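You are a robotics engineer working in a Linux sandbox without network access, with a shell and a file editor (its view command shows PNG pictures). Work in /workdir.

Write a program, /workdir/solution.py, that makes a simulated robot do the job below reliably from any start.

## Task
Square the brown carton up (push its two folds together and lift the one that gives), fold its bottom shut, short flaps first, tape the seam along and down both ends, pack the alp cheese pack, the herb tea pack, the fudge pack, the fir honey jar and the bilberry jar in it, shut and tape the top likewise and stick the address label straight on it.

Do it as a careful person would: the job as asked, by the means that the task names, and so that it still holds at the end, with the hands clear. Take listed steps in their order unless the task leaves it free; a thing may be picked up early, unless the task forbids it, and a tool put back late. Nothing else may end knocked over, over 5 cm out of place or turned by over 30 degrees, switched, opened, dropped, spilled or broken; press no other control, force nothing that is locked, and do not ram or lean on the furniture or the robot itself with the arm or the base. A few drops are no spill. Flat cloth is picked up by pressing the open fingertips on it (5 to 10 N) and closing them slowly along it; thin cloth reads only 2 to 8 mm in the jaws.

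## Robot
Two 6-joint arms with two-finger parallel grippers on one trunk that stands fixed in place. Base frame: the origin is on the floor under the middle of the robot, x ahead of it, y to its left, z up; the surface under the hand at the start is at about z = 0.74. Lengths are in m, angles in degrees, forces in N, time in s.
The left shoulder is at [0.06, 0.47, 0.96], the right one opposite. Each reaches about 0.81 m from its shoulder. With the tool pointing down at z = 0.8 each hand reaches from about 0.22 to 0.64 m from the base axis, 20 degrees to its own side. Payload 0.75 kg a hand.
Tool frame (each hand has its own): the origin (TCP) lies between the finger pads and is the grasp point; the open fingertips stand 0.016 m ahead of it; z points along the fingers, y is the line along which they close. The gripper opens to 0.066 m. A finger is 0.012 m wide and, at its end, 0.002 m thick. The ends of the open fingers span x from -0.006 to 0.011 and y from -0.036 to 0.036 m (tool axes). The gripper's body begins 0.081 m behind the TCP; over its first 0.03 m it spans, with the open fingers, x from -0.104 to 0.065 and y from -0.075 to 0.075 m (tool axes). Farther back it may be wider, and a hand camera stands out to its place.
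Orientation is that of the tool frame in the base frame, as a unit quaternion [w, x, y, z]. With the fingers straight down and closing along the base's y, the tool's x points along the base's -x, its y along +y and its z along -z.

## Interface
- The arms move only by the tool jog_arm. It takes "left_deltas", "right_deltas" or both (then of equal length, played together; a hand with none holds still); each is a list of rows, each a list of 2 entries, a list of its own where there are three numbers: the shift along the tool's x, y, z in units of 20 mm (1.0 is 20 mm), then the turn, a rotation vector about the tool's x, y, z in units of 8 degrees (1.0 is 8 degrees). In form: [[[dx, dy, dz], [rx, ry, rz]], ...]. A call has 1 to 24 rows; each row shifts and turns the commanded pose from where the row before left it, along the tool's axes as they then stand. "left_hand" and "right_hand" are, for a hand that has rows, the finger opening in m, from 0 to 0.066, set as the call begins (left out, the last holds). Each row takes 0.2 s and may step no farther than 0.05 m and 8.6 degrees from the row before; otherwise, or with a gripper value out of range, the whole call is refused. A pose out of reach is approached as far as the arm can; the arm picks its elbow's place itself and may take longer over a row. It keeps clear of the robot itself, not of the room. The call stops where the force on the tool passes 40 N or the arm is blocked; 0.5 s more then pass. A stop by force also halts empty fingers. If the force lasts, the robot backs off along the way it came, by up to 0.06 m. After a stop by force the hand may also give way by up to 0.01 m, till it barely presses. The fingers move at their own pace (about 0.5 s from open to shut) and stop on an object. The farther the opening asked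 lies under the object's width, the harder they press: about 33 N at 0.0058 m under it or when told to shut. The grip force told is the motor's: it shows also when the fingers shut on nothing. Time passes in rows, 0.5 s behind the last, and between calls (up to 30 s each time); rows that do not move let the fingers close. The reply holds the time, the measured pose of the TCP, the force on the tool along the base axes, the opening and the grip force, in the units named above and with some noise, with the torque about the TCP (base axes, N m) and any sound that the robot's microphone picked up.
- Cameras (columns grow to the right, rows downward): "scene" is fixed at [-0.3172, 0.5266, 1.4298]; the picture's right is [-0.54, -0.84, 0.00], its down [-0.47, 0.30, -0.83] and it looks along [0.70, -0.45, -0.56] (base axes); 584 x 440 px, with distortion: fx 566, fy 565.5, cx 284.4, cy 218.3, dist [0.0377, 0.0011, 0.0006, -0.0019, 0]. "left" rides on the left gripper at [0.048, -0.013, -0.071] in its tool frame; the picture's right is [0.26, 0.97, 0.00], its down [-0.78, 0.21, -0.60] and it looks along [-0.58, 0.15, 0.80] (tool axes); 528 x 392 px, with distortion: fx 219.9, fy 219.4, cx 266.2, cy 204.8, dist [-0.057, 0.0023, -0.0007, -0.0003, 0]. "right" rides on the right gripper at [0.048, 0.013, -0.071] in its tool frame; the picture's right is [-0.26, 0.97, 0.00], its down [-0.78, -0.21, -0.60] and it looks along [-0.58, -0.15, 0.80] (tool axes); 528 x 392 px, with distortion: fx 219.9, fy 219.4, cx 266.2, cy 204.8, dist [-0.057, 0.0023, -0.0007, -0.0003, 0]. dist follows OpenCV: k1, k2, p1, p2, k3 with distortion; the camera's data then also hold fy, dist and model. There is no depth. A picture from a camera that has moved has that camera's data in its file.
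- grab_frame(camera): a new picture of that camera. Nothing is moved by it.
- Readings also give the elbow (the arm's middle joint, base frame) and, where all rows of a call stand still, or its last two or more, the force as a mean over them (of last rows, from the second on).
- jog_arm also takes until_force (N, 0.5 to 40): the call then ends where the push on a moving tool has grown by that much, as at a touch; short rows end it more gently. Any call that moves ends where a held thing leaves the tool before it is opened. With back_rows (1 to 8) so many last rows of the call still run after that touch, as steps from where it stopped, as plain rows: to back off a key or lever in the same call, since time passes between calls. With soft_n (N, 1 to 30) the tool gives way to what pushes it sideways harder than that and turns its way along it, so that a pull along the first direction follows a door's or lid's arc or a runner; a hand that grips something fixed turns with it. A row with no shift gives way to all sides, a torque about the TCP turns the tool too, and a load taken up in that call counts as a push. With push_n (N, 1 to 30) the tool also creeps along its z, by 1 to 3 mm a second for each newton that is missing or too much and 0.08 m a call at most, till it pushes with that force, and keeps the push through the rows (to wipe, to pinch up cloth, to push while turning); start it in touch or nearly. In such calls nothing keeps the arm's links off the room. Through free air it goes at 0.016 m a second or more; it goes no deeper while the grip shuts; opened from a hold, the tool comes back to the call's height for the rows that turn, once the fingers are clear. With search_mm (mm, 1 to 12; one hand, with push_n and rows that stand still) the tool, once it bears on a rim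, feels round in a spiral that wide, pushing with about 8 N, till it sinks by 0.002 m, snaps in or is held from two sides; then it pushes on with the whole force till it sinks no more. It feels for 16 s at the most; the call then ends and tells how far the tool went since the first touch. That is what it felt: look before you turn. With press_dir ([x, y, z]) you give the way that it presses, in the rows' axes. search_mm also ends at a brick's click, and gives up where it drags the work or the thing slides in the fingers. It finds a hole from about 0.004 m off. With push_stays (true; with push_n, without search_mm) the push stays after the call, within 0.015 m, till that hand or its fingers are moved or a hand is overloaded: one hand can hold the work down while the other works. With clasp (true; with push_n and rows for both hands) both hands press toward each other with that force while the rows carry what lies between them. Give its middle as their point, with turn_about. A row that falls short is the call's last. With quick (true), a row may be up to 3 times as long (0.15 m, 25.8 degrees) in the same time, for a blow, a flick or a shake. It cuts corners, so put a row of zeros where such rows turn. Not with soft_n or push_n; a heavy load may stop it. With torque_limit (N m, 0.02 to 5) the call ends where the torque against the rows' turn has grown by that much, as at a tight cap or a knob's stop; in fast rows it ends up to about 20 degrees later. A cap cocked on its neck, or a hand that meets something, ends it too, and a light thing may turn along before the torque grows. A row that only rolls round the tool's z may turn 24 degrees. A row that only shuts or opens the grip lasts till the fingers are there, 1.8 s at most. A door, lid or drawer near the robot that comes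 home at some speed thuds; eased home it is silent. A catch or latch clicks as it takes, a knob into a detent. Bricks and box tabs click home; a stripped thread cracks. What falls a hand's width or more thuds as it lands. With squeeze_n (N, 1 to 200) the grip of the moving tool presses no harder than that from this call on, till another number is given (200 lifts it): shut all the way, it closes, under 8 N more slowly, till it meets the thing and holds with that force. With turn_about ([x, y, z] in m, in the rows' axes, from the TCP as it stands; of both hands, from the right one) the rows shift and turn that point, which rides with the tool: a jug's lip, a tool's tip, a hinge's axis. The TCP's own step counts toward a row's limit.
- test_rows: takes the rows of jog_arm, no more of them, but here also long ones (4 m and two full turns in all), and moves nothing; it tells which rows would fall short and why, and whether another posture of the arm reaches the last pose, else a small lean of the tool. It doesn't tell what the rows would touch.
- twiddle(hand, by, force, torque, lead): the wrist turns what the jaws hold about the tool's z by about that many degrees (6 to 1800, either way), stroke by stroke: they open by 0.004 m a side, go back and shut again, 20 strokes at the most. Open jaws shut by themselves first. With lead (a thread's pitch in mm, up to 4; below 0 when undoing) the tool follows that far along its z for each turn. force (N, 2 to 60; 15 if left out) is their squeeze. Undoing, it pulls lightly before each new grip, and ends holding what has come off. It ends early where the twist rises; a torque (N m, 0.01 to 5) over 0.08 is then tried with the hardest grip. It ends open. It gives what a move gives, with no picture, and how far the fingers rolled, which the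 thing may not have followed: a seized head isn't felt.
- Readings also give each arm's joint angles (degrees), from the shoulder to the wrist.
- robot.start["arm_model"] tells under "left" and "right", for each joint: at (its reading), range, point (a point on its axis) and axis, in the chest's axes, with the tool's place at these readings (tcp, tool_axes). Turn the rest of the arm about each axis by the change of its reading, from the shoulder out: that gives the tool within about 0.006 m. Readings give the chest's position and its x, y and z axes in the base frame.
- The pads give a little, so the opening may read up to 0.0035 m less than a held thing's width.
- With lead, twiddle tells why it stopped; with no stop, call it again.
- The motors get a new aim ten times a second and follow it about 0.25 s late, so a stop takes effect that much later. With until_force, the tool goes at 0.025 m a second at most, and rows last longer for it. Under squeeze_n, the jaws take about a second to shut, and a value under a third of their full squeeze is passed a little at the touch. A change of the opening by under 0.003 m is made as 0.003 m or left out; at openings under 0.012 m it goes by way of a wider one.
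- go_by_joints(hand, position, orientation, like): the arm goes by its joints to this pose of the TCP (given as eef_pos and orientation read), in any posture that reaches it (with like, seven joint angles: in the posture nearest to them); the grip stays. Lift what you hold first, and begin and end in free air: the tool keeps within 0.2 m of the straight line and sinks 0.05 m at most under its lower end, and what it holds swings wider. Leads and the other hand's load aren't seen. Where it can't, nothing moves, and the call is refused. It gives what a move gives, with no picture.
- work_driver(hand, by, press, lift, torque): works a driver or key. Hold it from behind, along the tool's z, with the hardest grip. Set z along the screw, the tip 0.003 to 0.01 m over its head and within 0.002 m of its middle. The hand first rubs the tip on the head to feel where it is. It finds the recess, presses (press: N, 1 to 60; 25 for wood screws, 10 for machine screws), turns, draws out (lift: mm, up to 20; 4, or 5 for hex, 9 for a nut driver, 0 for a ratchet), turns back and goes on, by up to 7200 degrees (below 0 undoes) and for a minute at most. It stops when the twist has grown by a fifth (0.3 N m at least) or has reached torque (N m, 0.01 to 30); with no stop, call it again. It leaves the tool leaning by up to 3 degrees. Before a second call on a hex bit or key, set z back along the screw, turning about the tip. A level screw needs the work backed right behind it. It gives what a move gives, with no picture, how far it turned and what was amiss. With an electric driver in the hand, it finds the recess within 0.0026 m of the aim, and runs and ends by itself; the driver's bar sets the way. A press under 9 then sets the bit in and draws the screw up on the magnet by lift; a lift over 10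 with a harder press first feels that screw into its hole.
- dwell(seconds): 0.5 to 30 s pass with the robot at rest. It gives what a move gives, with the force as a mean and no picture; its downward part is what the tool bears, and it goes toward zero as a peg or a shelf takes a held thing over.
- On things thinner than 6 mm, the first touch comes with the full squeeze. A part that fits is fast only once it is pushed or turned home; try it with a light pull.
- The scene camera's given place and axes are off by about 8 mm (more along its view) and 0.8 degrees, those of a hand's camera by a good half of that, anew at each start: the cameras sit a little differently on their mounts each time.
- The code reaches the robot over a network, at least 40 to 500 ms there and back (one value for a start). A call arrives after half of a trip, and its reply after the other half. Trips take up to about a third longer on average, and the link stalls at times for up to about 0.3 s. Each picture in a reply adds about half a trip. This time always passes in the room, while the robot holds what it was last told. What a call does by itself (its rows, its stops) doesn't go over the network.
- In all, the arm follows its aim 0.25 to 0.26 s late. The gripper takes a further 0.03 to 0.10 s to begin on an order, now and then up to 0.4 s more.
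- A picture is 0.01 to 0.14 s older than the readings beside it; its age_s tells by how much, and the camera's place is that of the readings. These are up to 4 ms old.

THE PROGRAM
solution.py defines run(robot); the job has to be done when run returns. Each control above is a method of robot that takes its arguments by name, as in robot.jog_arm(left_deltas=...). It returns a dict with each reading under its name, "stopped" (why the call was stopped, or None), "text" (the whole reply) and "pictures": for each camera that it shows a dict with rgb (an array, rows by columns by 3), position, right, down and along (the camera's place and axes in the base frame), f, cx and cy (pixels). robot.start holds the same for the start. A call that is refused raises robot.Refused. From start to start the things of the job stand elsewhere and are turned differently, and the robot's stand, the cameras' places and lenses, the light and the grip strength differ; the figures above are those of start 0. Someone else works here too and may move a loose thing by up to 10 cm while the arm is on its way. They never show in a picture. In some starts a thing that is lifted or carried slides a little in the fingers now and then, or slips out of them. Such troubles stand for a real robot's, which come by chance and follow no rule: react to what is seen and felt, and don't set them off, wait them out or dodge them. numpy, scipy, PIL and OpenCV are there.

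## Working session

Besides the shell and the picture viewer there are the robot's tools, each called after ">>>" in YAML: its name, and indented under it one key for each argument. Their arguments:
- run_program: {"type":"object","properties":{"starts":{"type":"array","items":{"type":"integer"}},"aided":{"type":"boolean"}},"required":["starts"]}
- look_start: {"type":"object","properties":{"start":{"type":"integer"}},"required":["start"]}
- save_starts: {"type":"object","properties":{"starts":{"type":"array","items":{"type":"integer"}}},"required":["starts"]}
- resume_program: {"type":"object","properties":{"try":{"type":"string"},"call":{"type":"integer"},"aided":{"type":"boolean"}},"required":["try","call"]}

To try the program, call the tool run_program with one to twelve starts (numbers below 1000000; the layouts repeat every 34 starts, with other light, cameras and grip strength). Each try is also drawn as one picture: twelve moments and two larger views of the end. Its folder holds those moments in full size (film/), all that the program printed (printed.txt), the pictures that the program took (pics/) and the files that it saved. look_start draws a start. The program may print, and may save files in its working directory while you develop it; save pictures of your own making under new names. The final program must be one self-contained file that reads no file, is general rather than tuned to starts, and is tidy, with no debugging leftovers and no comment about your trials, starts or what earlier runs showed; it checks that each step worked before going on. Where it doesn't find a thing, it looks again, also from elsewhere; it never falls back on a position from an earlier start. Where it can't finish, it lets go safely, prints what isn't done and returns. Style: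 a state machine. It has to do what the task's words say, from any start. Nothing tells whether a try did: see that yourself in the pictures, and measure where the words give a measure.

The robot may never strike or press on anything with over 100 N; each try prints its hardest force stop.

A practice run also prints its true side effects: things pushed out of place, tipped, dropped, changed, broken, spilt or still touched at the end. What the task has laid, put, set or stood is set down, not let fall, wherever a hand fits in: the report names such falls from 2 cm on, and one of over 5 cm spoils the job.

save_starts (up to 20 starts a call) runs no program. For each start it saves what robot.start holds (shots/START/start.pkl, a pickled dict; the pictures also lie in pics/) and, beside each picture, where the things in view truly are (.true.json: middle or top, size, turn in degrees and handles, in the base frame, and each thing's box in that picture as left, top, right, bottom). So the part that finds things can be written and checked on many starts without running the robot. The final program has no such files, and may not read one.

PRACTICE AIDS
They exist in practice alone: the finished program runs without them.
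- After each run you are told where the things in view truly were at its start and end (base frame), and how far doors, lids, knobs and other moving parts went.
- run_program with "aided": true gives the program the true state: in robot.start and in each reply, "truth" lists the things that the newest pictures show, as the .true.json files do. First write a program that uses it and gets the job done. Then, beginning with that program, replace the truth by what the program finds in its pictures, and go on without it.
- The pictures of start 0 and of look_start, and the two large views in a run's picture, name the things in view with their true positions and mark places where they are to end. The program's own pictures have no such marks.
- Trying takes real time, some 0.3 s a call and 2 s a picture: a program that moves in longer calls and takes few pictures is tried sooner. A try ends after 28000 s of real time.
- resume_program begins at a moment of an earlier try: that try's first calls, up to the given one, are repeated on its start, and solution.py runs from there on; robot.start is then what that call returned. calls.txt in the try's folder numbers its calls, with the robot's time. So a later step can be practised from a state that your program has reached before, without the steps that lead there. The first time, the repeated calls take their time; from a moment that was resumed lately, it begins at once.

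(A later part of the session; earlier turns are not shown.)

```bash
cd /workdir; cat src/p7_pack.py src/p8_label.py
```

```text
# ---------------------------------------------------------------- turning over and packing

CLASP = 13
TURNING = vec(0.37, -0.03, 0.97)
FLOOR = -HINGES[0] + BOARD / 2
# Where the goods go: along and across the seam, and their turn. They stand staggered, which leaves room for the fingers.
SLOTS = {"alp cheese pack": (-0.066, -0.024, 0), "herb tea pack": (0.07, -0.031, 90), "fudge pack": (0.006, 0.034, 90),
         "fir honey jar": (-0.062, 0.044, 0), "bilberry jar": (0.07, 0.05, 0)}
TILTS = range(-36, 37, 6)


def clasping(frame, arm, pitch, height, back, swing, roll):
    """The open hand with one of the carton's upright corners between its fingertips."""
    slant = (52 if arm.name == "left" else 45) + swing
    outward, across = heading(-slant), heading(90 - slant)
    point = vec(END, -SIDE, height) + (back - OPEN / 2 * sin(2 * slant)) * outward + OPEN / 2 * cos(2 * slant) * across
    axes = spin(across, pitch) @ axes_from(-outward, -across) @ spin(Z, roll)
    return frame @ pose(axes=spin(Z, 90 + 90 * arm.mirror)) @ at_tip(point, axes)


def diagonal(frame):
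    """The direction from the corner that the right hand clasps to that of the left."""
    return frame[:3, :3] @ unit(vec(END, -SIDE, 0))


def gripping(thing, tilt):
    """The hand across a thing, in that thing's frame."""
    return pose((thing.high[2] - 0.011) * Z, spin(Y, tilt) @ DOWN) @ pose(-0.009 * Z)


def wedge(across, aside, roll):
    """The open hand in the carton's frame, one fingertip on the far short flap, the other finger's back on the near one."""
    axes = axes_from(-Z - 0.58 * X + aside * Y, X - 0.58 * Z)
    return at_tip(vec(-0.051, across, HINGES[0] - 0.005) + OPEN / 2 * axes[:, 1], axes @ spin(Z, roll))


def turns_of(thing):
    """The turns that leave a thing's outline as it is."""
    return (0, 180) if len(thing.yaws) > 1 else range(0, 360, 15)


class Pack(Shut):
    """The steps from the taped bottom to the filled carton."""

    turned = None           # the carton as it is to stand once it is turned over
    packed = 0              # how many of the goods are in it
    taken = None            # the thing in the left hand
    taken_at = None         # the hand's pose as it took that
    tilt = 0                # how the hand leans over it

    def lead_clasped(self, legs, height):
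        """Clasps two corners of the carton, leads it along some legs and lets go.

        Each leg is a list of the carton's frames, each with the share of its full slope that a hand has there.
        """
        body, stages = self.body, [stage for leg in legs for stage in leg]

        def hand(arm, stage, pitch, *option, back=0.0):
            return clasping(stage[0], arm, pitch * stage[1], height, back, *option)

        def ranking(arm):
            return self.ranked(arm, lambda *option: [hand(arm, stages[0], *option, back=0.05)]
                               + [hand(arm, stage, *option) for stage in stages] + [hand(arm, stages[-1], *option, back=0.05)],
                               itertools.product((35, 22, 48), (0, -8, 8), ROLLS),
                               self.blocks(carton=False), lambda pitch, swing, _: abs(pitch - 35) / 50 + abs(swing) / 20, gap=OPEN)

        def hands(leg, back=0.0):
            return {arm: [hand(arm, stage, *option, back=back) for stage in leg] for arm, option in chosen.items()}

        def squeeze(stage, force):
            return {arm: arm.mirror * force * diagonal(stage[0]) for arm in self.arms}

        chosen = self.choose_pair(*map(ranking, self.arms), (OPEN, OPEN), lambda left, right: abs(left[0] - right[0]) / 50)
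        starts = {arm: way[0] for arm, way in hands(stages[:1], 0.02).items()}
        self.approach(starts, dict.fromkeys(starts, OPEN), {arm: -0.04 * start[:3, 2] for arm, start in starts.items()},
                      self.confirm_carton)
        body.move(hands(stages[:1]), rows=8, rest=2, push=squeeze(stages[0], CLASP))
        for leg in legs:
            slack = sum((arm.where - arm.target)[:3, 3] @ unit(arm.push) for arm in self.arms)
            say('slack', round(slack, 4), true_box())
            if slack > 0.014:
                raise Trouble("the carton is not between the hands")
            body.move(hands(leg), step=0.015, turn=5, push=squeeze(leg[-1], CLASP))
        body.move(hands(stages[-1:], 0.005), rows=6, push=squeeze(stages[-1], 0))
        body.move(hands(stages[-1:], 0.05), step=0.015)

    def place_for_taping(self):
        """Slides the carton back to its place, should it have got out of the tape gun's reach."""
        self.inspect(0.02, (1, 6, 1, 6))
        start, goal = self.carton.frame, self.work_place()
        now, there = self.taping_costs([start, goal])
        say('taping costs', round(now, 2), round(there, 2))
        if now < max(0.7, there + 0.25):
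            return
        frames = between(shifted(start, 0.004 * Z), shifted(goal, 0.004 * Z), np.linspace(0, 1, 5))
        self.lead_clasped([[(start, -1)] + [(frame, -1) for frame in frames] + [(shifted(goal, -0.003 * Z), -1)]], 0.015)
        self.carton.frame = goal
        self.inspect(0.02, (1, 6, 1, 6))

    def turning_place(self):
        """A point on the table round which the carton can turn without meeting anything."""
        points = vec(*itertools.product(np.arange(35, 45) / 100, np.arange(-10, 9) / 100, [TABLE + 0.005]))
        clear = np.min([block.distance(points) for block in self.blocks(carton=False)], 0) - np.hypot(END, SIDE)
        return points[np.argmin(np.linalg.norm(points[:, :2] - (0.37, -0.02), axis=1) + 3 * np.maximum(0.025 - clear, 0)
                                + 9 * np.maximum(self.edge + 0.08 - points[:, 0], 0)), :2]

    def turn_over(self):
        """Lifts the carton by two opposite corners and turns it about the line between them."""
        self.inspect(0.02, 2)
        start, end = self.carton.frame, vec(*self.turning_place(), TABLE + SITTING)
        middle, yaw = TURNING + (end - TURNING) * (0.6, 0.6, 0), 90 - azimuth(diagonal(start))
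        rising = [(pose(start[:3, 3] + (middle - start[:3, 3]) * (k * k, k * k, k), spin(Z, yaw * k * k) @ start[:3, :3]), k / 2 - 1)
                  for k in np.linspace(0, 1, 5)]
        turning = [(pose(middle, spin(Y, angle) @ rising[-1][0][:3, :3]), -cos(angle) / 2) for angle in range(15, 181, 15)]
        axes = turning[-1][0][:3, :3]
        sinking = [(pose(end + (middle - end) * (k * k, k * k, k) - 0.002 * Z, axes), 1 - k / 2) for k in (0.7, 0.4, 0.1, 0)]
        self.turned = Carton(pose(end, axes @ spin(X, 180)), lower=np.full(4, 90.0))
        self.lead_clasped([rising[:2], rising[2:], turning, sinking], -0.02)
        self.carton = self.turned
        self.inspect(0.02)
        self.upright, self.turned = True, None

    def find_turned(self):
        """After a mishap, finds out which way up the carton stands, and names the state to go on with."""
        centre = self.carton.frame[:2, 3]
        guesses = [("turn_over", Carton(on_table(*centre, yaw) @ pose(STANDING * Z), upper=np.full(4, 90.0))) for yaw in (90, 150)]
        guesses += [("align", self.turned)] if self.turned else []
        state, self.carton = self.likeliest(guesses)
        self.upright = state == "align"
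        return state

    def align(self):
        """Draws the open carton round by a flap, to where it is to be packed and taped."""
        for _ in range(3):
            self.inspect(0.02)
            start, goal = self.carton.frame, self.work_place()
            if np.linalg.norm((start - goal)[:2, 3]) < 0.012 and abs(turn_between(start, goal)[2]) < 5:
                return
            turned = pose(start[:3, 3] + 0.3 * (goal - start)[:3, 3], goal[:3, :3])
            self.carry_carton([start, *between(shifted(start, 0.002 * Z), shifted(turned, 0.002 * Z), np.linspace(0, 1, 6)), goal, goal])
            self.carton.frame = goal
        raise Trouble("the carton does not stay where it is put")

    def splay(self):
        """Bends the top flaps outward, out of the hand's way."""
        for first, flaps in (1, {self.left: 3, self.right: 1}), (0, {self.left: 0, self.right: 2}):
            angles = self.carton.upper[first::2]
            if max(angles) > -30:
                self.push_flaps(flaps, [(angle, 0.068) for angle in np.linspace(max(angles) + 4, -88, 10)], 1, 10)
                self.carton.upper[first::2] = -50
        self.inspect(flaps=10)
        if max(self.carton.upper) > -30:
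            raise Trouble("a flap still stands in the way")

    def slot(self, thing, turn=0, skew=0):
        """The frame in which a thing is let go in the carton. It may be skewed, to stand on one edge."""
        along, across, yaw = SLOTS[thing.name]
        rest = pose((along, across, FLOOR + 0.02 + thing.high[1] * abs(sin(skew))), spin(Z, yaw + turn) @ spin(X, skew))
        return self.carton.frame @ rest @ pose(-0.02 * Z)

    def ways_in(self, thing, tilt):
        """The ranked ways to put a thing into its slot. The flaps give way, so they count as splayed farther."""
        def way(turn, skew):
            return [shifted(self.slot(thing, turn, skew) @ gripping(thing, tilt), up * Z) for up in (0.125, 0.05, 0.004)]

        blocks = replace(self.carton, upper=self.carton.upper - 15).panel_blocks[:8]
        blocks += [Block.spanning(other.low, other.high, self.slot(other)) for other in self.goods[:self.packed]]
        return self.ranked(self.left, way, itertools.product(turns_of(thing), (0, -6, 6, -12, 12)), blocks,
                           lambda _, skew: abs(skew) / 30, gap=2 * thing.high[1] + 0.008, touching=self.taken is thing)

    def pick(self):
        """Takes up the next of the goods, at a tilt that also suits its slot."""
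        body, left = self.body, self.left
        if self.taken:
            return
        thing = self.goods[self.packed]
        self.find_thing(thing, arm=left)

        def putting_cost(tilt):
            try:
                return self.ways_in(thing, tilt)[0][0]
            except Trouble:
                return np.inf

        def way(turn, tilt):
            return [shifted(thing.frame @ pose(axes=spin(Z, turn)) @ gripping(thing, tilt), up * Z) for up in (0.06, 0)]

        costs = {tilt: putting_cost(tilt) for tilt in TILTS}
        blocks = self.blocks(thing, carton=False) + replace(self.carton, upper=self.carton.upper - 15).blocks
        turn, self.tilt = self.choose(left, way, itertools.product(turns_of(thing), TILTS), blocks,
                                      lambda _, tilt: costs[tilt] + abs(tilt) / 100, gap=OPEN, touching=False)
        say(thing.name, turn, self.tilt, round(costs[self.tilt], 2))
        above, goal = way(turn, self.tilt)
        self.approach({left: goal}, {left: OPEN}, {left: 0.06 * Z}, lambda: self.confirm_thing(thing), 0.012)
        body.grip(left, 0, squeeze_n=thing.squeeze)
        body.stay(left, rows=3)
        self.taken_at = goal
        self.hold_thing(thing)
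        self.check_grip()
        body.move({left: shifted(above, 0.02 * Z)}, step=0.012)

    def hold_thing(self, thing):
        """Notes that the left hand holds a thing, or nothing any more."""
        self.taken = thing
        if thing is None:
            return self.left.hold()
        held, reach = np.linalg.inv(gripping(thing, self.tilt)), thing.high[0] - thing.high[1]
        self.left.hold(held, vec(*[(x, 0, thing.high[2] / 2, 0.031) for x in (-reach, 0, reach)]), 1.5, 40)
        self.loose.remove(thing)

    def holds_thing(self):
        return abs(self.body.opening(self.left) - 2 * self.taken.high[1] + 0.001) < 0.005

    def check_grip(self):
        if not self.holds_thing():
            raise Trouble(f"the {self.taken.name} is not in the hand")

    def lose_thing(self):
        """Notes that the thing has slipped out of the hand, to be sought below it."""
        self.taken.place[:2] = self.left.tip[:2]
        self.loose.append(self.taken)
        self.hold_thing(None)

    def put(self):
        """Sets the thing in the left hand down in its slot."""
        body, left, thing = self.body, self.left, self.taken
        if thing is None:
            return self.after_packing()
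        self.check_grip()
        self.inspect(flaps=3)
        goal = shifted(self.slot(thing, *self.ways_in(thing, self.tilt)[0][1]) @ gripping(thing, self.tilt), 0.004 * Z)
        self.approach({left: shifted(goal, 0.062 * Z)}, {}, {left: 0.06 * Z}, self.confirm_carton)
        self.check_grip()
        body.trim(left)
        body.move({left: goal}, step=0.008, rest=2)
        say('lag', ((left.where - left.target)[:3, 3] * 1000).round(), body.force(left))
        if (left.where - left.target)[2, 3] > 0.009:
            raise Trouble(f"the {thing.name} does not go down into its slot")
        self.check_grip()
        body.grip(left, 2 * thing.high[1] + 0.008, squeeze_n=200)
        self.hold_thing(None)
        self.packed += 1
        body.move({left: shifted(left.target, 0.11 * Z)}, step=0.015)
        say('put', thing.name, true_thing(self, thing))
        return self.after_packing()

    def put_back(self):
        """Sets the thing in the left hand down where it was taken from."""
        self.approach({self.left: shifted(self.taken_at, 0.003 * Z)}, {}, {self.left: 0.06 * Z}, step=0.008)
        self.body.grip(self.left, OPEN)
        self.loose.append(self.taken)
        self.hold_thing(None)
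        self.body.move({self.left: shifted(self.taken_at, 0.08 * Z)})

    def after_packing(self):
        return "pick" if self.packed < len(self.goods) else "fold_short_flaps"

    def tuck(self):
        """Holds both short flaps down with the open left hand while the right one brings a long flap over them."""
        body, left, right = self.body, self.left, self.right
        self.inspect(flaps=10)
        if max(self.carton.upper[1::2]) > 35 or min(self.carton.upper[::2]) >= 83:
            return
        frame, stages = self.carton.frame, long_stages(self.carton.upper[1], 84)

        def way(*option):
            return [shifted(frame @ wedge(*option), up * Z) for up in (0.07, 0, 0, 0, 0)]

        blocks = self.blocks(carton=False) + [replace(self.carton, upper=self.carton.upper - 15).panel_blocks[k] for k in (0, 3, 7)]
        wedges = self.ranked(left, way, itertools.product((-0.033, -0.024), (0.2, 0.35), ROLLS), blocks, gap=OPEN)
        chosen = self.choose_pair(wedges, self.ways_to_push(right, 1, stages), (OPEN, 0))
        self.approach({left: way(*chosen[left])[1]}, {left: OPEN}, {left: 0.07 * Z}, self.confirm_carton, 0.008)
        body.stay(left, rows=2, push={left: -3 * Z})
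        say('wedge', self.snap('scene') and true_box())
        self.carton.upper[::2] = 95
        self.push_flaps({right: 1}, stages, 2, 10, {right: chosen[right]})
        body.move({left: shifted(left.target, 0.08 * Z)}, step=0.012, push={left: 0 * Z})
        self.carton.upper[:3] = 87, 48, 87
        return "tuck"


# ---------------------------------------------------------------- labelling

PINCH = vec(-0.046, 0.019, 0)       # where the label is taken, near the corner that stands out from the feeder
LABEL_PLACE = pose((0, 0.04, TOP))
LABEL_BALLS = vec(*itertools.product((-0.03, 0.03), (-0.015, 0.015), (-0.01,), (0.04,)))


def pinching(yaw, pitch, roll):
    """The right hand at the label's corner, in the label's frame."""
    return at_tip(PINCH, spin(Z, yaw) @ spin(Y, pitch) @ axes_from(X, Z) @ spin(Z, roll))


class Label(Pack):
    """The steps that bring the address label from its feeder onto the carton."""

    pinch = None            # the hand's yaw, pitch and roll on the label, while it holds that
    pinched_at = None       # the hand's pose as it took it

    def peel_label(self):
        body, right, label = self.body, self.right, self.label
        self.find_thing(label, arm=right)
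        frame = label.frame @ pose(FEEDER * Z)

        def way(*option):
            grip = frame @ pinching(*option)
            return [shifted(grip, -0.035 * heading(label.place[2] + option[0])), grip] + [
                shifted(grip, frame[:3, :3] @ (ahead, 0, up))
                for ahead, up in ((0, 0.01), (0.003, 0.025), (0.01, 0.045), (0.025, 0.07), (0.04, 0.1), (0.04, 0.16))]

        def dislike(yaw, pitch, roll):
            laying = self.carton.frame @ LABEL_PLACE @ pinching(yaw, pitch - 15, roll)
            return abs(yaw + 65) / 40 + (pitch - 35) / 20 + 9 * (right.joints(laying)[1] < 5)

        pinch = self.choose(right, way, itertools.product((-65, -50, -80, -35), (35, 45), ROLLS), self.blocks(label), dislike, gap=0.03)
        say('pinch', pinch)
        poses = way(*pinch)
        self.approach({right: poses[0]}, {right: 0.03}, {right: 0.06 * Z}, lambda: self.confirm_thing(label))
        body.trim(right)
        body.move({right: poses[1]}, step=0.008)
        body.grip(right, 0)
        body.move({right: poses[2:]}, step=0.008)
        self.pinch, self.pinched_at = pinch, poses[1]
        right.hold(np.linalg.inv(pinching(*pinch)), LABEL_BALLS, 0, 60)

    def release_label(self):
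        self.pinch = None
        self.right.hold()

    def return_label(self):
        """Lays the label back on its feeder."""
        self.approach({self.right: shifted(self.pinched_at, 0.005 * Z)}, {}, {self.right: 0.1 * Z}, step=0.008)
        self.body.grip(self.right, 0.012)
        self.release_label()
        self.body.move({self.right: self.right.target @ pose(-0.08 * Z)}, step=0.008)

    def sight_label(self, grip):
        """Sees the label hang from the right hand over the carton. Tells how it has slid in the fingers."""
        frame = self.right.where @ np.linalg.inv(grip)
        views = self.look(frame[:3, 3] - 0.05 * Z, 0.25, {self.left: range(90, 181, 15)}, elevations=(50, 65))

        def slid(x, y, twist, *droop):
            return pose(PINCH + (x, y, 0), rotation(droop) @ spin(Z, twist)) @ pose(-PINCH)

        sag = 32 * heading(self.pinch[0] + 98)
        result = max((fit(views, lambda values: placed(frame @ slid(*values), LABEL), "white", np.r_[0, 0, twist, sag],
                          (0.005, 0.005, 8, 10, 10, 1e-3), 0.02, 0.005) for twist in (0, -18, 18)),
                     key=lambda result: result.support)
        say('hanging', result.values, round(result.support, 2), true_label(self))
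        if result.support < 0.25:
            self.release_label()
            raise Trouble("the label is not in the hand", then="peel_label")
        return slid(*result.values[:3], 0, 0, 0)

    def stick_label(self):
        """Lays the label on, and holds it down with the left hand while the right one draws out from under it."""
        body, right = self.body, self.right
        if self.pinch is None:
            return
        self.inspect(0.02, 1)
        yaw, pitch, roll = self.pinch
        frame, grip = self.carton.frame @ LABEL_PLACE, pinching(yaw, pitch - 15, roll)
        self.travel({right: shifted(frame @ grip, 0.1 * Z)})
        hand = frame @ np.linalg.inv(self.sight_label(grip)) @ grip
        self.confirm_carton()
        body.move({right: shifted(hand, 0.06 * Z)})
        body.trim(right)
        body.move({right: shifted(hand, 0.006 * Z)}, step=0.006)
        self.release_label()
        self.press_down([LABEL_PLACE @ at_tip(0.035 * X, leaning(lean, toward) @ spin(Z, roll))
                         for lean in (35, 25) for toward in (-60, -30) for roll in ROLLS], 0, 5, right.balls(right.aim))
        body.grip(right, 0.012)
        back = -heading(azimuth(hand[:3, 2]))
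        body.move({right: [shifted(hand, 0.008 * Z + 0.015 * back), shifted(hand, 0.008 * Z + 0.06 * back),
                           shifted(hand, 0.05 * Z + 0.1 * back)]}, step=0.006)
        self.lift_left()

    def find_label(self):
        """Where the label lies on the carton: how far along and across the seam, and its turn."""
        views = self.inspect(0.02, 1)

        def lying_on_top(values):
            return placed(self.carton.frame @ pose((*values[:2], TOP), spin(Z, values[2])), LABEL)

        result = fit(views, lying_on_top, "white", (*LABEL_PLACE[:2, 3], 0), (0.02, 0.02, 12), 0.03, 0.005)
        say('label', result.values, round(result.support, 2), true_label(self))
        if result.support < 0.25:
            raise Trouble("the label does not show on the carton", then="peel_label")
        return result.values

    def press_label(self):
        """Dabs the label down all over, since a rub would drag the carton along, and checks how it lies."""
        body, right = self.body, self.right
        along, across, turn = self.find_label()
        frame = self.carton.frame @ pose((along, across, TOP), spin(Z, turn))
        self.travel({self.left: RESTING})

        def way(lean, roll):
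            return [frame @ at_tip(x * X, spin(Y, lean) @ DOWN @ spin(Z, roll)) for x in (0, 0.023, 0.046, -0.023, -0.046)]

        dabs = way(*self.choose(right, way, itertools.product((0, 15, 30), ROLLS), self.blocks(carton=False), gap=0.05))
        self.approach({right: shifted(dabs[0], 0.012 * Z)}, {right: 0.015}, {right: 0.05 * Z}, self.confirm_carton)
        for gap in 0.015, 0.052:
            body.grip(right, gap)
            for dab in dabs:
                body.move({right: [shifted(dab, 0.012 * Z), shifted(dab, 0.002 * Z)]}, step=0.012, rest=0)
                body.stay(right, rows=2, rest=2, push={right: -4 * Z})
                body.move({right: shifted(dab, 0.012 * Z)}, rows=2, rest=0, push={right: 0 * Z})
        body.move({right: shifted(right.target, 0.06 * Z)})
        turn = self.find_label()[2]
        if abs(turn) > 8:
            print(f"Not done: the label is on, but askew by {abs(turn):.0f} degrees.")
```

```bash
cd /workdir; cat src/dev.py; cat tools/off.py; cat exp/j.py exp/r.py; cat tools/sum.sh tools/ed.py; ls runs | tail -30
```

```text
# ================================================================ development wrapper
import pickle, time, traceback, io, os
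np.set_printoptions(precision=3, suppress=True, linewidth=200)
class Tap:
    def __init__(s, robot):
        s.robot, s.start, s.Refused, s.n, s.truth, s.shots, s.last, s.fresh = robot, robot.start, robot.Refused, 0, {}, [], robot.start, []
        s.keep(robot.start)
    def keep(s, r):
        if 'truth' in r: s.fresh = r['truth']
        for t in r.get('truth') or []: s.truth[t['name']] = dict(t, n=s.n)
        if 'left_eef_pos' in r: s.last = r
    def __getattr__(s, name):
        f = getattr(s.robot, name)
        def call(**k):
            r = f(**k); s.n += 1; s.keep(r)
            if 'left_eef_pos' in r: LOG.append(dict(n=s.n, t=r['time'], truth=r.get('truth'), stopped=r['stopped'], heard=r.get('heard'), text=r['text'][:600] if any('reach' in x for x in r) else '', **{h: dict(pos=r[h+'_eef_pos'], quat=r[h+'_orientation'], q=r[h+'_joint angles'], F=r[h+'_contact_force'], gap=r[h+'_finger_gap'], aim=a.aim.copy(), off=a.offsets.copy(), push=a.push.copy()) for h, a in zip(('left','right'), BODY[0].arms)}))
            if r.get('heard') and VERBOSE: print('      heard', s.n, r['heard'])
            if name == 'grab_frame':
                b = BODY[0]
                s.shots.append(dict(n=s.n, cam=k['camera'], truth=r.get('truth'), read=[a.read.copy() for a in b.arms], gap=[b.opening(a) for a in b.arms], load=[a.load for a in b.arms], offsets=[a.offsets.copy() for a in b.arms]))
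            return r
        return call
class Dump(pickle.Pickler):
    def persistent_id(s, o):
        if isinstance(o, Tap): return 'tap'
        if isinstance(o, type) and globals().get(o.__name__) is o and o.__module__ == Tap.__module__: return o.__name__
class Load(pickle.Unpickler):
    def persistent_load(s, name): return TAP[0] if name == 'tap' else globals()[name]
TAP, BODY, LOG, VERBOSE = [], [], [], False
_init = Body.__init__
def _body(s, robot): BODY[:] = [s]; _init(s, robot)
Body.__init__ = _body
def run(robot):
    TAP[:] = [Tap(robot)]; t0 = time.time()
    try: main(TAP[0])
    except Exception as e: print('EXC', repr(e)[:300], [(f.name, f.lineno) for f in traceback.extract_tb(e.__traceback__)][2:])
    pickle.dump(TAP[0].shots, open('shots.pkl', 'wb')); pickle.dump(LOG, open('log.pkl', 'wb')); print(f'calls {TAP[0].n} real {time.time()-t0:.0f}s cpu {time.process_time():.0f}s'); print(' ' * 6000)

def say(*a): print(f'[{TAP[0].n} {BODY[0].reply["time"]:.0f}s]',' '.join(' '.join(map(str,a)).split()).replace('[ ','[').replace('. ',' ').replace('.]',']'))
def wall(): return ([t['now'] for t in TAP[0].fresh if t['name'] in('brown carton left wall','brown carton right wall')]+[None])[0]
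def true_box():
    T={t['name'][13:]:t for t in TAP[0].fresh or [] if t['name'].startswith('brown carton')}
    V={'back bottom flap':(-.056,0,.08675),'front bottom flap':(-.056,0,-.08675),'back top flap':(.056,0,.08675),'front top flap':(.056,0,-.08675),
       'left bottom flap':(-.052,.12175,0),'right bottom flap':(-.052,-.12175,0),'left top flap':(.052,.12175,0),'right top flap':(.052,-.12175,0)}
    a=[(V[k],T[k]['pivot']) for k in V if k in T]
    if len(a)<3: return 'unseen'
    m=np.array([x[0] for x in a]); w=np.array([x[1] for x in a]); R=Rotation.align_vectors(w-w.mean(0),m-m.mean(0))[0].as_matrix(); c=w.mean(0)-R@m.mean(0)
    ax=[t['axis'] for k,t in T.items() if k[:4] in('back','fron') and 'flap' in k]
    return f"{c} az {wrap(azimuth(vec(*ax[0]))-90,180)+90 if ax else 0:.0f} up {R[2,0]:.2f} "+' '.join(f"{k[0]}{k.split()[1][0].upper()}{t['now']:.0f}" for k,t in sorted(T.items()) if 'now' in t and abs(t['now'])>1.5)
_found=Carton.found
def found(s,views,*a):
    c,r=_found(s,views,*a); say('  box',c.frame[:3,3],f'az {wrap(azimuth(c.frame[:3,0])-90,180)+90:.0f} sh {c.shear:.0f}',c.upper.round(),f'sup {r.support:.2f}','| true',true_box())
    FITS.append(dict(n=TAP[0].n,k=len(views),frame=c.frame,shear=c.shear,upper=c.upper.copy(),lower=c.lower,before=(s.frame,s.shear,s.upper.copy()),args=a)); return c,r
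Carton.found=found; FITS=[]
_find=Thing.find
def find(s,views,*a):
    ok=_find(s,views,*a); t=TAP[0].truth.get(s.name if 'gun' not in s.name else 'red tape gun')
    if len(views)<10 or not ok: say('  thing',s.name,ok and s.place,ok and np.round(s.last,2),t and (t['centre'],t.get('yaw')))
    return ok
Thing.find=find
def drive(robot,resume=None,until='done',state=None,fix=None):
    if resume:
        robot.n=resume[1]; job=Load(open(f'/workdir/runs/{resume[0]}/snap_{resume[1]}.pkl','rb')).load(); BODY[:]=[job.body]
        for a in job.arms:
            for k,v in Arm(a.name).__dict__.items(): a.__dict__.setdefault(k,v)
        if state: job.state=state
        if fix: fix(job)
    else: job=Job(robot)
    try:
        while job.state not in(until,'done'):
            Dump(open(f'snap_{robot.n}.pkl','wb')).dump(job); say(job.state); job.step()
        Dump(open(f'snap_{robot.n}.pkl','wb')).dump(job); say('end')
    finally:
        pickle.dump(dict(fits=FITS,offsets=[a.offsets for a in job.arms],cams=[(c.correction,c.table_colour) for c in job.cameras.values()]),open('extra.pkl','wb'))
    return job
def true_carton(job):
    T={t['name'][13:]:t for t in TAP[0].fresh or [] if t['name'].startswith('brown carton')}
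    V={'back bottom flap':(-.056,0,.08675),'front bottom flap':(-.056,0,-.08675),'back top flap':(.056,0,.08675),'front top flap':(.056,0,-.08675),
       'left bottom flap':(-.052,.12175,0),'right bottom flap':(-.052,-.12175,0),'left top flap':(.052,.12175,0),'right top flap':(.052,-.12175,0)}
    P={'':(0,0,-.08675),'back wall':(0,0,.08675),'left wall':(0,.12175,0),'right wall':(0,-.12175,0)}
    a=[(V[k],T[k]['pivot']) for k in V if k in T]+[(P[k],T[k]['centre']) for k in P if k in T]
    if len(a)<3: return None
    m=np.array([x[0] for x in a]); w=np.array([x[1] for x in a]); R=Rotation.align_vectors(w-w.mean(0),m-m.mean(0))[0].as_matrix(); c=w.mean(0)-R@m.mean(0)
    x=R[:,1]*np.sign(R[:,1]@job.carton.frame[:3,0]); z=R[:,0]*np.sign(R[:,0]@job.carton.frame[:3,2])
    return pose(c,np.column_stack([x,np.cross(z,x),z]))
def true_gun_frame(job):
    t=[t for t in TAP[0].fresh or [] if t['name']=='red tape gun']
    if not t: return None
    t=t[0]; c=vec(*t['centre']); v=c-vec(*t['handles'][0]); y=-job.right.where[:3,1]
    R=Rotation.align_vectors([unit(v),y],[unit(vec(0.094,0.0163,0)),Y],weights=[10,1])[0].as_matrix()
    return pose(c-R@vec(-0.141,0.051,0.029),R)
def true_gun(job):
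    G,C=true_gun_frame(job),true_carton(job)
    if G is None or C is None: return 'unseen'
    b=within(job.carton.frame,carry(job.right.where@job.held,ROLLER))-TOP*Z
    fl=[round(t['now']) for t in TAP[0].fresh if 'flap' in t['name'] and t['name'][13:17] in('back','fron') and ('top' if job.upright else 'bottom') in t['name']]
    return f"true {((within(C,carry(G,ROLLER))-TOP*Z)*1000).round()} own {(b*1000).round()} box {(C[:3,3]*1000).round()} {azimuth(C[:3,0]):.0f} {min(fl+[99])} F {(job.body.force(job.right)@C[:3,:3]).round()} {(job.body.force(job.left)@C[:3,:3]).round()}"
def mark(job): Dump(open(f'snap_{TAP[0].n}.pkl','wb')).dump(job); say('mark')
def true_thing(job, thing):
    t=[t for t in (job.snap('left','right','scene') and 0 or TAP[0].truth.values()) if t['name']==thing.name and t['n']>TAP[0].n-3]; C=true_carton(job)
    if not t or C is None: return 'unseen'
    return f"{(within(C,vec(*t[0]['centre']))*1000).round()} yaw {wrap(t[0].get('yaw',0)-azimuth(C[:3,0]),180):.0f} box {(C[:3,3]*1000).round()} {azimuth(C[:3,0]):.0f} { {k:v for k,v in t[0].items() if k not in ('name','box','centre','yaw','n','size')} }"
def true_label(job):
    t=[t for t in TAP[0].fresh or [] if t['name']=='address label']; C=true_carton(job)
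    if C is None: C=job.carton.frame
    if not t: return 'unseen'
    return f"{((within(C,vec(*t[0]['centre']))-TOP*Z)*1000).round()} yaw {wrap(t[0].get('yaw',0)+90-azimuth(C[:3,0]),180):.0f} tilt {t[0].get('tilt')} {t[0].get('foot_top_z')}"
"""offline access to a run's pictures"""
import sys,glob,json,pickle,time,os
exec(''.join(open(f).read() for f in sorted(glob.glob('/workdir/src/p[0-9]_*.py'))))
np.set_printoptions(precision=3,suppress=True,linewidth=220)
def rawpic(f):
    d=json.load(open(f[:-4]+'.json')); d['rgb']=cv2.imread(f)[...,::-1].copy(); return d
class Rig:
    def __init__(s,run):
        s.dir=f'/workdir/runs/{run}'; s.shots=pickle.load(open(s.dir+'/shots.pkl','rb'))
        files=sorted((f for f in glob.glob(s.dir+'/pics/*.png') if not os.path.basename(f).startswith('000_')),key=lambda f:int(os.path.basename(f).split('_')[0]))
        s.files=files[len(files)-len(s.shots):]
        s.arms=[Arm('left'),Arm('right')]; s.cams=[Camera('left',s.arms[0]),Camera('right',s.arms[1]),Camera('scene')]
        s.truth={t['name']:t for e in s.shots for t in e['truth'] or []}
    def view(s,k):
        e=s.shots[k]
        for a,q,l in zip(s.arms,e['read'],e['load']): a.read=q; a.load=l
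        v=View([c for c in s.cams if c.name==e['cam']][0],rawpic(s.files[k]),s.arms,e['gap']); v.truth={t['name']:t for t in e['truth'] or []}; v.n=e['n']; return v
def flat_true(T):
    c=T['brown carton']; a=c['yaw']+90; return np.r_[(vec(*c['centre'])-0.085*heading(a+90))[:2],a]
def draw(v,shapes,colour=None,col=(255,0,255)):
    im=v.rgb[...,::-1].copy()
    if colour: im=(im*(0.35+0.65*v.likeness(colour)[...,None])).astype(np.uint8)
    im[(v.open==0)&(np.indices(v.open.shape).sum(0)%4==0)]=(160,60,0)
    for sh in shapes:
        f,p,w=rim_marks(sh,0.006); loc=placed(np.linalg.inv(v.frame()),sh); P=np.einsum('nk,nkj->nj',p,loc[f]); u=v.pixels(P)
        ok=(P[:,2]>0.02)&(first_hit(loc,v.rays(u))>P[:,2]-0.006)
        for x,y in u[ok]:
            if 0<=x<im.shape[1]-1 and 0<=y<im.shape[0]-1: cv2.circle(im,(int(round(x*8)),int(round(y*8))),7,col,-1,cv2.LINE_AA,3)
    return im
def sheet(ims,cols,scale=0.6,name='/workdir/tmp/m.png'):
    w,h=int(528*scale),int(392*scale); ims=[cv2.resize(i,(w,h),interpolation=cv2.INTER_AREA) for i in ims]; ims+=[ims[0]*0]*(-len(ims)%cols)
    cv2.imwrite(name,np.vstack([np.hstack(ims[i:i+cols]) for i in range(0,len(ims),cols)]))
def survey(st):
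    cal=pickle.load(open('/workdir/tmp/cal.pkl','rb'))[st]; r=Rig(f'044_start{st}')
    for a,o in zip(r.arms,cal[0]): a.offsets=o
    for c,(k,t) in zip(r.cams,cal[1]): c.correction,c.table_colour=k,t
    r.V=[r.view(k) for k in range(len(r.shots))]; r.flat=cal[2]; r.fix=on_table(*cal[2])@np.linalg.inv(on_table(*flat_true(r.truth))); return r
def crop(v,shapes,centre,size=0.2,out=380,colour=None):
    loc=within(v.frame(),centre); u=v.pixels(loc); k=out/(2*size*v.focus[0]/np.linalg.norm(loc)); M=np.array([[k,0,out/2-k*u[0]],[0,k,out/2-k*u[1]]])
    im=v.rgb[...,::-1]
    if colour: im=(im*(0.35+0.65*v.likeness(colour)[...,None])).astype(np.uint8)
    im=cv2.warpAffine(np.ascontiguousarray(im),M,(out,out),flags=cv2.INTER_CUBIC)
    for sh in shapes:
        f,p,w=rim_marks(sh,size/35); L=placed(np.linalg.inv(v.frame()),sh); P=np.einsum('nk,nkj->nj',p,L[f]); q=v.pixels(P)
        ok=(P[:,2]>0.02)&(first_hit(L,v.rays(q))>P[:,2]-0.004)
        for x,y in np.clip(q[ok]*k+M[:,2],-99,9999): cv2.circle(im,(int(x*8),int(y*8)),7,(255,255,0),-1,cv2.LINE_AA,3)
    return im
def tiles(ims,cols,name='/workdir/tmp/m.png'):
    ims=list(ims)+[ims[0]*0]*(-len(ims)%cols); cv2.imwrite(name,np.vstack([np.hstack(ims[i:i+cols]) for i in range(0,len(ims),cols)]))
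def nearest(V,p,n):
    def cost(v):
        loc=within(v.frame(),p); return np.linalg.norm(loc)/v.focus[0]*220+9*(v.sample(v.open,v.pixels(loc)[None])[0]<.9 or loc[2]<0)+0.2*np.linalg.norm(loc[:2])/np.linalg.norm(loc)
    return sorted(V,key=cost)[:n]
import types
def fake(st,cls):
    sys.path.insert(0,'/workdir/tools'); import layouts as LY
    L=pickle.load(open('/workdir/tmp/lay.pkl','rb'))[st]; T={**L['T'],**LY.layout(st)}; c=cls(types.SimpleNamespace(start=pickle.load(open(f'/workdir/shots/{st}/start.pkl','rb'))))
    o,_,_,a=LY.carton(T); c.flat=np.r_[o,a]; c.loose=[]; c.missing=[]
    for g in c.goods+[c.gun,c.label]:
        t=T.get(g.name if g is not c.gun else 'red tape gun')
        if not t: c.missing.append(g.name); continue
        F=on_table(*t['centre'][:2],t['yaw']+90*(g is c.label))
        if g is c.gun: F=F@pose((0.141,-0.051,0))
        g.place=np.r_[F[:2,3],wrap(azimuth(F[:3,0]))]; c.loose.append(g)
    foot=T['leaflet']['centre'][0]-0.115 if 'leaflet' in T else 0.66
    c.edge=foot-0.42; c.fixed=[Block.spanning((0,-0.36,-0.1),(0.2,0.36,0.31),pose((foot-0.01,0,TABLE),spin(Y,22)))]
    if L['leaflet'] is not None: c.edge=L['edge']; c.fixed[0].frame=L['leaflet']
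    if c.gun.place is None: c.gun.place=c.flat+(0.18,-0.34,0); c.gun.place[2]=0; c.loose.append(c.gun)
    c.gun_home=c.gun.place
    for a in c.arms: a.aim=RESTING.copy()
    return c
class _Load(pickle.Unpickler):
    def persistent_load(s,name): return None if name=='tap' else globals()[name]
def snap(run,n): return _Load(open(f'/workdir/runs/{run}/snap_{n}.pkl','rb')).load()
def say(*a): print(' '.join(' '.join(map(str,a)).split()).replace('[ ','[').replace('. ',' ').replace('.]',']'))
def rig(run):
    r=Rig(run); ex=pickle.load(open(r.dir+'/extra.pkl','rb'))
    for a,o in zip(r.arms,ex['offsets']): a.offsets=o
    for c,(k,t) in zip(r.cams,ex['cams']): c.correction,c.table_colour=k,t
    r.fits=ex['fits']; r.upto=lambda n,k=3:[r.view(i) for i in [i for i,e in enumerate(r.shots) if e['n']<=n][-k:]]; return r
def main(robot): drive(robot)
def main(robot): drive(robot,('067_start4',570),state='tape')
#!/bin/bash
# one short account for each start of a run
cd /workdir; n=${1:--}; [ "$n" = "-" ] && n=$(ls runs | tail -1 | cut -c1-3)
for d in runs/${n}_*; do echo "## $d: $(grep -E '^\[[0-9]+ [0-9]+s\] [a-z_]+$' $d/printed.txt | tail -2 | tr '\n' ' ')"; grep -E '^While|TROUBLE|^EXC|^Giving|^Not done' $d/printed.txt | sed -E "s/While trying to //; s/[()',]//g" | awk '/TROUBLE/{print p " " $0; p=""; next} /^EXC|^Giv|^Not/{print; next} {p=$0}' | cut -c1-${3:-200} | head -${2:-8}; done
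def rep(f,a,b):
    f='/workdir/src/'+f; s=open(f).read(); assert s.count(a)==1,(f,s.count(a),a[:60]); open(f,'w').write(s.replace(a,b))
def between(f,a,z,b):
    f='/workdir/src/'+f; s=open(f).read(); assert s.count(a)==1,(f,s.count(a),a[:60]); i=s.index(a); j=s.index(z,i+1) if z else len(s); open(f,'w').write(s[:i]+b+s[j:])
054_start8
055_start19
055_start4
055_start8
056_start19
056_start4
056_start8
057_start19
057_start4
057_start8
058_start19
058_start4
058_start8
059_start4
060_start4
061_start4
062_start4
063_start4
064_start4
065_start4
066_start4
067_start4
068_start4
069_start4
070_start0
070_start14
070_start19
070_start20
070_start3
070_start8
```

```bash
cd /workdir; cat tmp/h6.py; cat tools/calls.py; grep -h -E 'box|flat|^\[[0-9]+ [0-9]+s\] [a-z_]+$' runs/070_start8/printed.txt | cut -c1-150 | head -40
```

```text
exec(open('/workdir/tools/off.py').read())
import re
for run in sys.argv[1:]:
    r=rig(run); old=[l for l in open(r.dir+'/printed.txt') if ' box [' in l and 'sup' in l]; seen=set()
    for f,l in zip(r.fits,old):
        if f['n'] in seen or f['n']>300: continue
        seen.add(f['n']); V=r.upto(f['n'],f['k']); c,res=Carton(*f['before'],f['lower']).found(V,*f['args'])
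        print(run[4:],f['n'],re.search(r'sup (\S+)',l)[1],'->',f'{res.support:.2f}',((c.frame-f['frame'])[:2,3]*1000).round(),round(c.shear-f['shear']),c.upper.round(),l.split('up ')[-1].strip()[5:])
"""calls.py run first last : readings and truth per call"""
import sys,pickle,numpy as np
np.set_printoptions(precision=3,suppress=True,linewidth=250)
L=pickle.load(open(f'/workdir/runs/{sys.argv[1]}/log.pkl','rb')); a,b=int(sys.argv[2]),int(sys.argv[3]); hs=sys.argv[4].split(',') if len(sys.argv)>4 else ('left','right')
for e in L:
    if a<=e['n']<=b:
        T={t['name'][13:]:t for t in e['truth'] or [] if t['name'].startswith('brown carton')}
        s=' '.join(f"{k[0]}{k.split()[1][0].upper()}{t['now']:.0f}" for k,t in sorted(T.items()) if 'now' in t and abs(t['now'])>1.5)
        c=T.get('')
        print(e['n'],f"{e['t']:.0f}",*[f"{h[0]} {np.array(e[h]['pos'])} F{np.round(e[h]['F']).astype(int)} g{e[h]['gap']*1000:.0f}" for h in hs],c and (c['centre'],c.get('yaw'),c.get('tilt')) or '',s,e['stopped'] or '',e['heard'] or '')
[0 0s] survey
[36 51s] make_room
[69 114s] flat [0.368 -0.171 4.286] 0.95
[69 114s] square
[73 116s] flat [0.368 -0.171 4.278] 0.95
[101 165s] true_up
[105 168s] box [0.359 -0.107 0.828] az 94 sh 91 [-0 0 0 -0] sup 0.92 | true [0.364 -0.106 0.829] az 94 up 0.00 bW90 lW90 rW90
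[105 168s] box [0.359 -0.107 0.828] az 94 sh 91 [-0 1 0 -0] sup 0.91 | true [0.364 -0.106 0.829] az 94 up 0.00 bW90 lW90 rW90
[105 168s] stand_up
[125 204s] box [0.345 -0.047 0.882] az 156 sh 88 [1 1 1 -1] sup 0.75 | true [0.35 -0.045 0.881] az 156 up -1.00 bW92 lW88 rW88
[125 204s] fold_short_flaps
[129 206s] box [0.345 -0.046 0.882] az 156 sh 88 [1 1 0 -1] sup 0.77 | true [0.35 -0.045 0.881] az 156 up -1.00 bW92 lW88 rW88
[145 234s] box [0.347 -0.045 0.882] az 156 sh 88 [85 -0 79 -0] sup 0.84 | true [0.349 -0.045 0.881] az 156 up -1.00 bW92 lB82 lW88 rB76 rW88
[158 255s] box [0.346 -0.045 0.882] az 156 sh 88 [92 -0 95 0] sup 0.87 | true [0.349 -0.044 0.881] az 155 up -1.00 bW92 lB93 lW88 rB93 rW88
[158 255s] tuck
[162 257s] box [0.346 -0.045 0.882] az 155 sh 88 [92 0 95 0] sup 0.87 | true [0.349 -0.044 0.881] az 155 up -1.00 bW92 lB93 lW88 rB93 rW88
[162 257s] fold_long_flaps
[166 259s] box [0.346 -0.045 0.882] az 155 sh 88 [92 -1 95 0] sup 0.86 | true [0.349 -0.044 0.881] az 155 up -1.00 bW92 lB93 lW88 rB93 rW88
[181 284s] box [0.341 -0.045 0.882] az 156 sh 91 [90 51 90 51] sup 0.83 | true [0.345 -0.042 0.881] az 156 up -1.00 bB50 bW89 fB50 lB88 lW91 rB88 rW91
[181 284s] place_for_taping
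[185 286s] box [0.341 -0.045 0.882] az 156 sh 92 [89 51 90 51] sup 0.87 | true [0.345 -0.042 0.881] az 156 up -1.00 bB50 bW89 fB50 lB88 lW91 rB88 rW91
[185 286s] fetch_gun
[200 315s] tape
[207 324s] box [0.341 -0.045 0.882] az 156 sh 92 [89 51 90 51] sup 0.88 | true [0.346 -0.043 0.881] az 156 up -1.00 bB50 bW89 fB50 lB88 lW91 rB88 rW91
[207 324s] gun [49.476 0.002 -0.006 0 0 -0.001 0.259 -0.028 0.338] 0.6 447 true [-181 -2 -5] own [-179 -5 -14] box [346 -42 881] 156 50 F [2 4 -6] [5 
[212 332s] [-0.148 -0.058 -3 ] true [-149 6 -56] own [-147 1 -63] box [346 -41 881] 156 90 F [-6 -6 -3] [-1 1 16]
[215 336s] [-0.136 -0.042 -3 ] true [-136 5 -40] own [-120 1 -41] box [346 -40 882] 156 90 F [-8 -4 -5] [1 -0 17] rip
[217 338s] [-0.136 -0.008 0 ] true [-136 4 -8] own [-117 -1 -9] box [346 -40 882] 156 90 F [-6 -1 -7] [1 -0 18] rip
[219 339s] [-0.136 -0.002 0 ] true [-137 3 -1] own [-116 -2 -1] box [346 -40 882] 156 90 F [-1 6 -8] [-0 -1 18]
[221 340s] [-0.136 0 0 ] true [-137 3 2] own [-116 -1 1] box [346 -40 882] 156 90 F [-1 3 -7] [0 0 17]
[223 341s] [-0.136 0.003 0 ] true [-135 2 6] own [-115 -2 4] box [346 -40 882] 156 90 F [-1 4 -5] [-3 0 16] rip
[225 342s] [-0.136 0.006 0 ] true [-129 4 10] own [-110 -3 8] box [346 -40 881] 156 90 F [0 5 -6] [-1 1 14]
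[227 343s] [-0.136 0.008 0 ] true [-126 4 14] own [-107 -3 12] box [346 -40 881] 156 90 F [0 3 -5] [-3 1 16]
[229 344s] [-0.132 0.01 0 ] true [-96 3 18] own [-95 -2 13] box [346 -40 881] 156 90 F [-4 -7 -1] [-1 -0 14]
[231 347s] [-0.075 0.012 6 ] true [-79 12 16] own [-77 7 12] box [346 -40 881] 156 90 F [-3 -6 8] [-1 -0 16] rip
[233 349s] [-0.04 0.012 8 ] true [-47 11 17] own [-47 4 11] box [346 -40 881] 156 90 F [-2 -5 9] [-1 -0 15] rip
[241 372s] [0.02 0.012 20 ] true [9 7 16] own [11 1 11] box [346 -41 881] 156 90 F [-2 1 8] [-3 0 14] rip, rip, rip
[243 376s] [0.07 0.012 34 ] true [54 2 15] own [62 -3 5] box [346 -41 881] 156 90 F [-3 5 0] [-3 1 13] rip, rip
[245 381s] [0.115 0.012 54 ] true [107 -2 13] own [110 -6 2] box [346 -41 881] 156 90 F [-5 5 -0] [-1 0 12] rip, rip, rip
[247 382s] [0.12 0.012 58 ] true [113 -2 13] own [116 -6 2] box [346 -41 881] 156 90 F [-4 4 -1] [-2 1 12]
```

```bash
cd /workdir; grep -h '^calls' runs/070_*/printed.txt runs/069_*/printed.txt runs/058_*/printed.txt runs/044_start1?/printed.txt; for d in runs/070_*; do grep -E '^\[[0-9]+ [0-9]+s\]' $d/printed.txt | tail -1 | cut -c1-40; done; ls -la --time-style=full-iso runs/070_start8/ | head -20; grep -E '^\[[0-9]+ [0-9]+s\] [a-z_]+$' runs/069_start4/printed.txt | tr '\n' ' '
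```

```text
calls 128 real 316s cpu 33s
calls 437 real 1323s cpu 48s
calls 252 real 613s cpu 46s
calls 226 real 535s cpu 27s
calls 164 real 387s cpu 42s
calls 613 real 1576s cpu 49s
calls 741 real 464s cpu 5s
calls 139 real 280s cpu 22s
calls 236 real 529s cpu 27s
calls 216 real 467s cpu 33s
calls 37 real 70s cpu 1s
calls 37 real 73s cpu 1s
[128 223s] end
[437 774s] end
[252 382s] end
[226 407s] end
[164 282s] end
[613 929s] end
total 6616
drwxr-xr-x  4 agent agent    4096 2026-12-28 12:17:02.004807426 +0000 .
drwxr-xr-x 97 agent agent    4096 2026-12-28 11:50:20.596739881 +0000 ..
-rw-r--r--  1 agent agent   12851 1970-01-01 00:00:00.000000000 +0000 calls.txt
-rw-r--r--  1 agent agent  241488 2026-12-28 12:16:36.238052919 +0000 extra.pkl
drwxr-xr-x  2 agent agent    4096 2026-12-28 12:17:01.924807423 +0000 film
-rw-r--r--  1 agent agent 1332146 1970-01-01 00:00:00.000000000 +0000 film.png
-rw-r--r--  1 agent agent 1371061 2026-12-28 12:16:36.276806341 +0000 log.pkl
drwxr-xr-x  2 agent agent   20480 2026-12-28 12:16:23.602030941 +0000 pics
-rw-r--r--  1 agent agent   25241 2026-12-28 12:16:36.276806341 +0000 printed.txt
-rw-r--r--  1 agent agent  845631 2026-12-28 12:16:36.248806340 +0000 shots.pkl
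-rw-r--r--  1 agent agent 2038133 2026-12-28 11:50:20.783397207 +0000 snap_0.pkl
-rw-r--r--  1 agent agent   23190 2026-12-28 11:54:33.915936612 +0000 snap_101.pkl
-rw-r--r--  1 agent agent   23517 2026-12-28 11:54:41.816750899 +0000 snap_105.pkl
-rw-r--r--  1 agent agent   23496 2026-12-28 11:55:33.083429631 +0000 snap_125.pkl
-rw-r--r--  1 agent agent   23593 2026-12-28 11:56:48.937116276 +0000 snap_158.pkl
-rw-r--r--  1 agent agent   23693 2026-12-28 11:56:53.929199417 +0000 snap_162.pkl
-rw-r--r--  1 agent agent   23534 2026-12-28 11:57:34.853950178 +0000 snap_181.pkl
-rw-r--r--  1 agent agent   23478 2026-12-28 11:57:39.682921162 +0000 snap_185.pkl
-rw-r--r--  1 agent agent   23581 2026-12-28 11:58:17.408916056 +0000 snap_200.pkl
[570 877s] tape [642 962s] return_gun [648 982s] check_tape [658 992s] peel_label [674 1016s] stick_label [696 1052s] press_label [740 1113s] rest [741 1118s] end 
```

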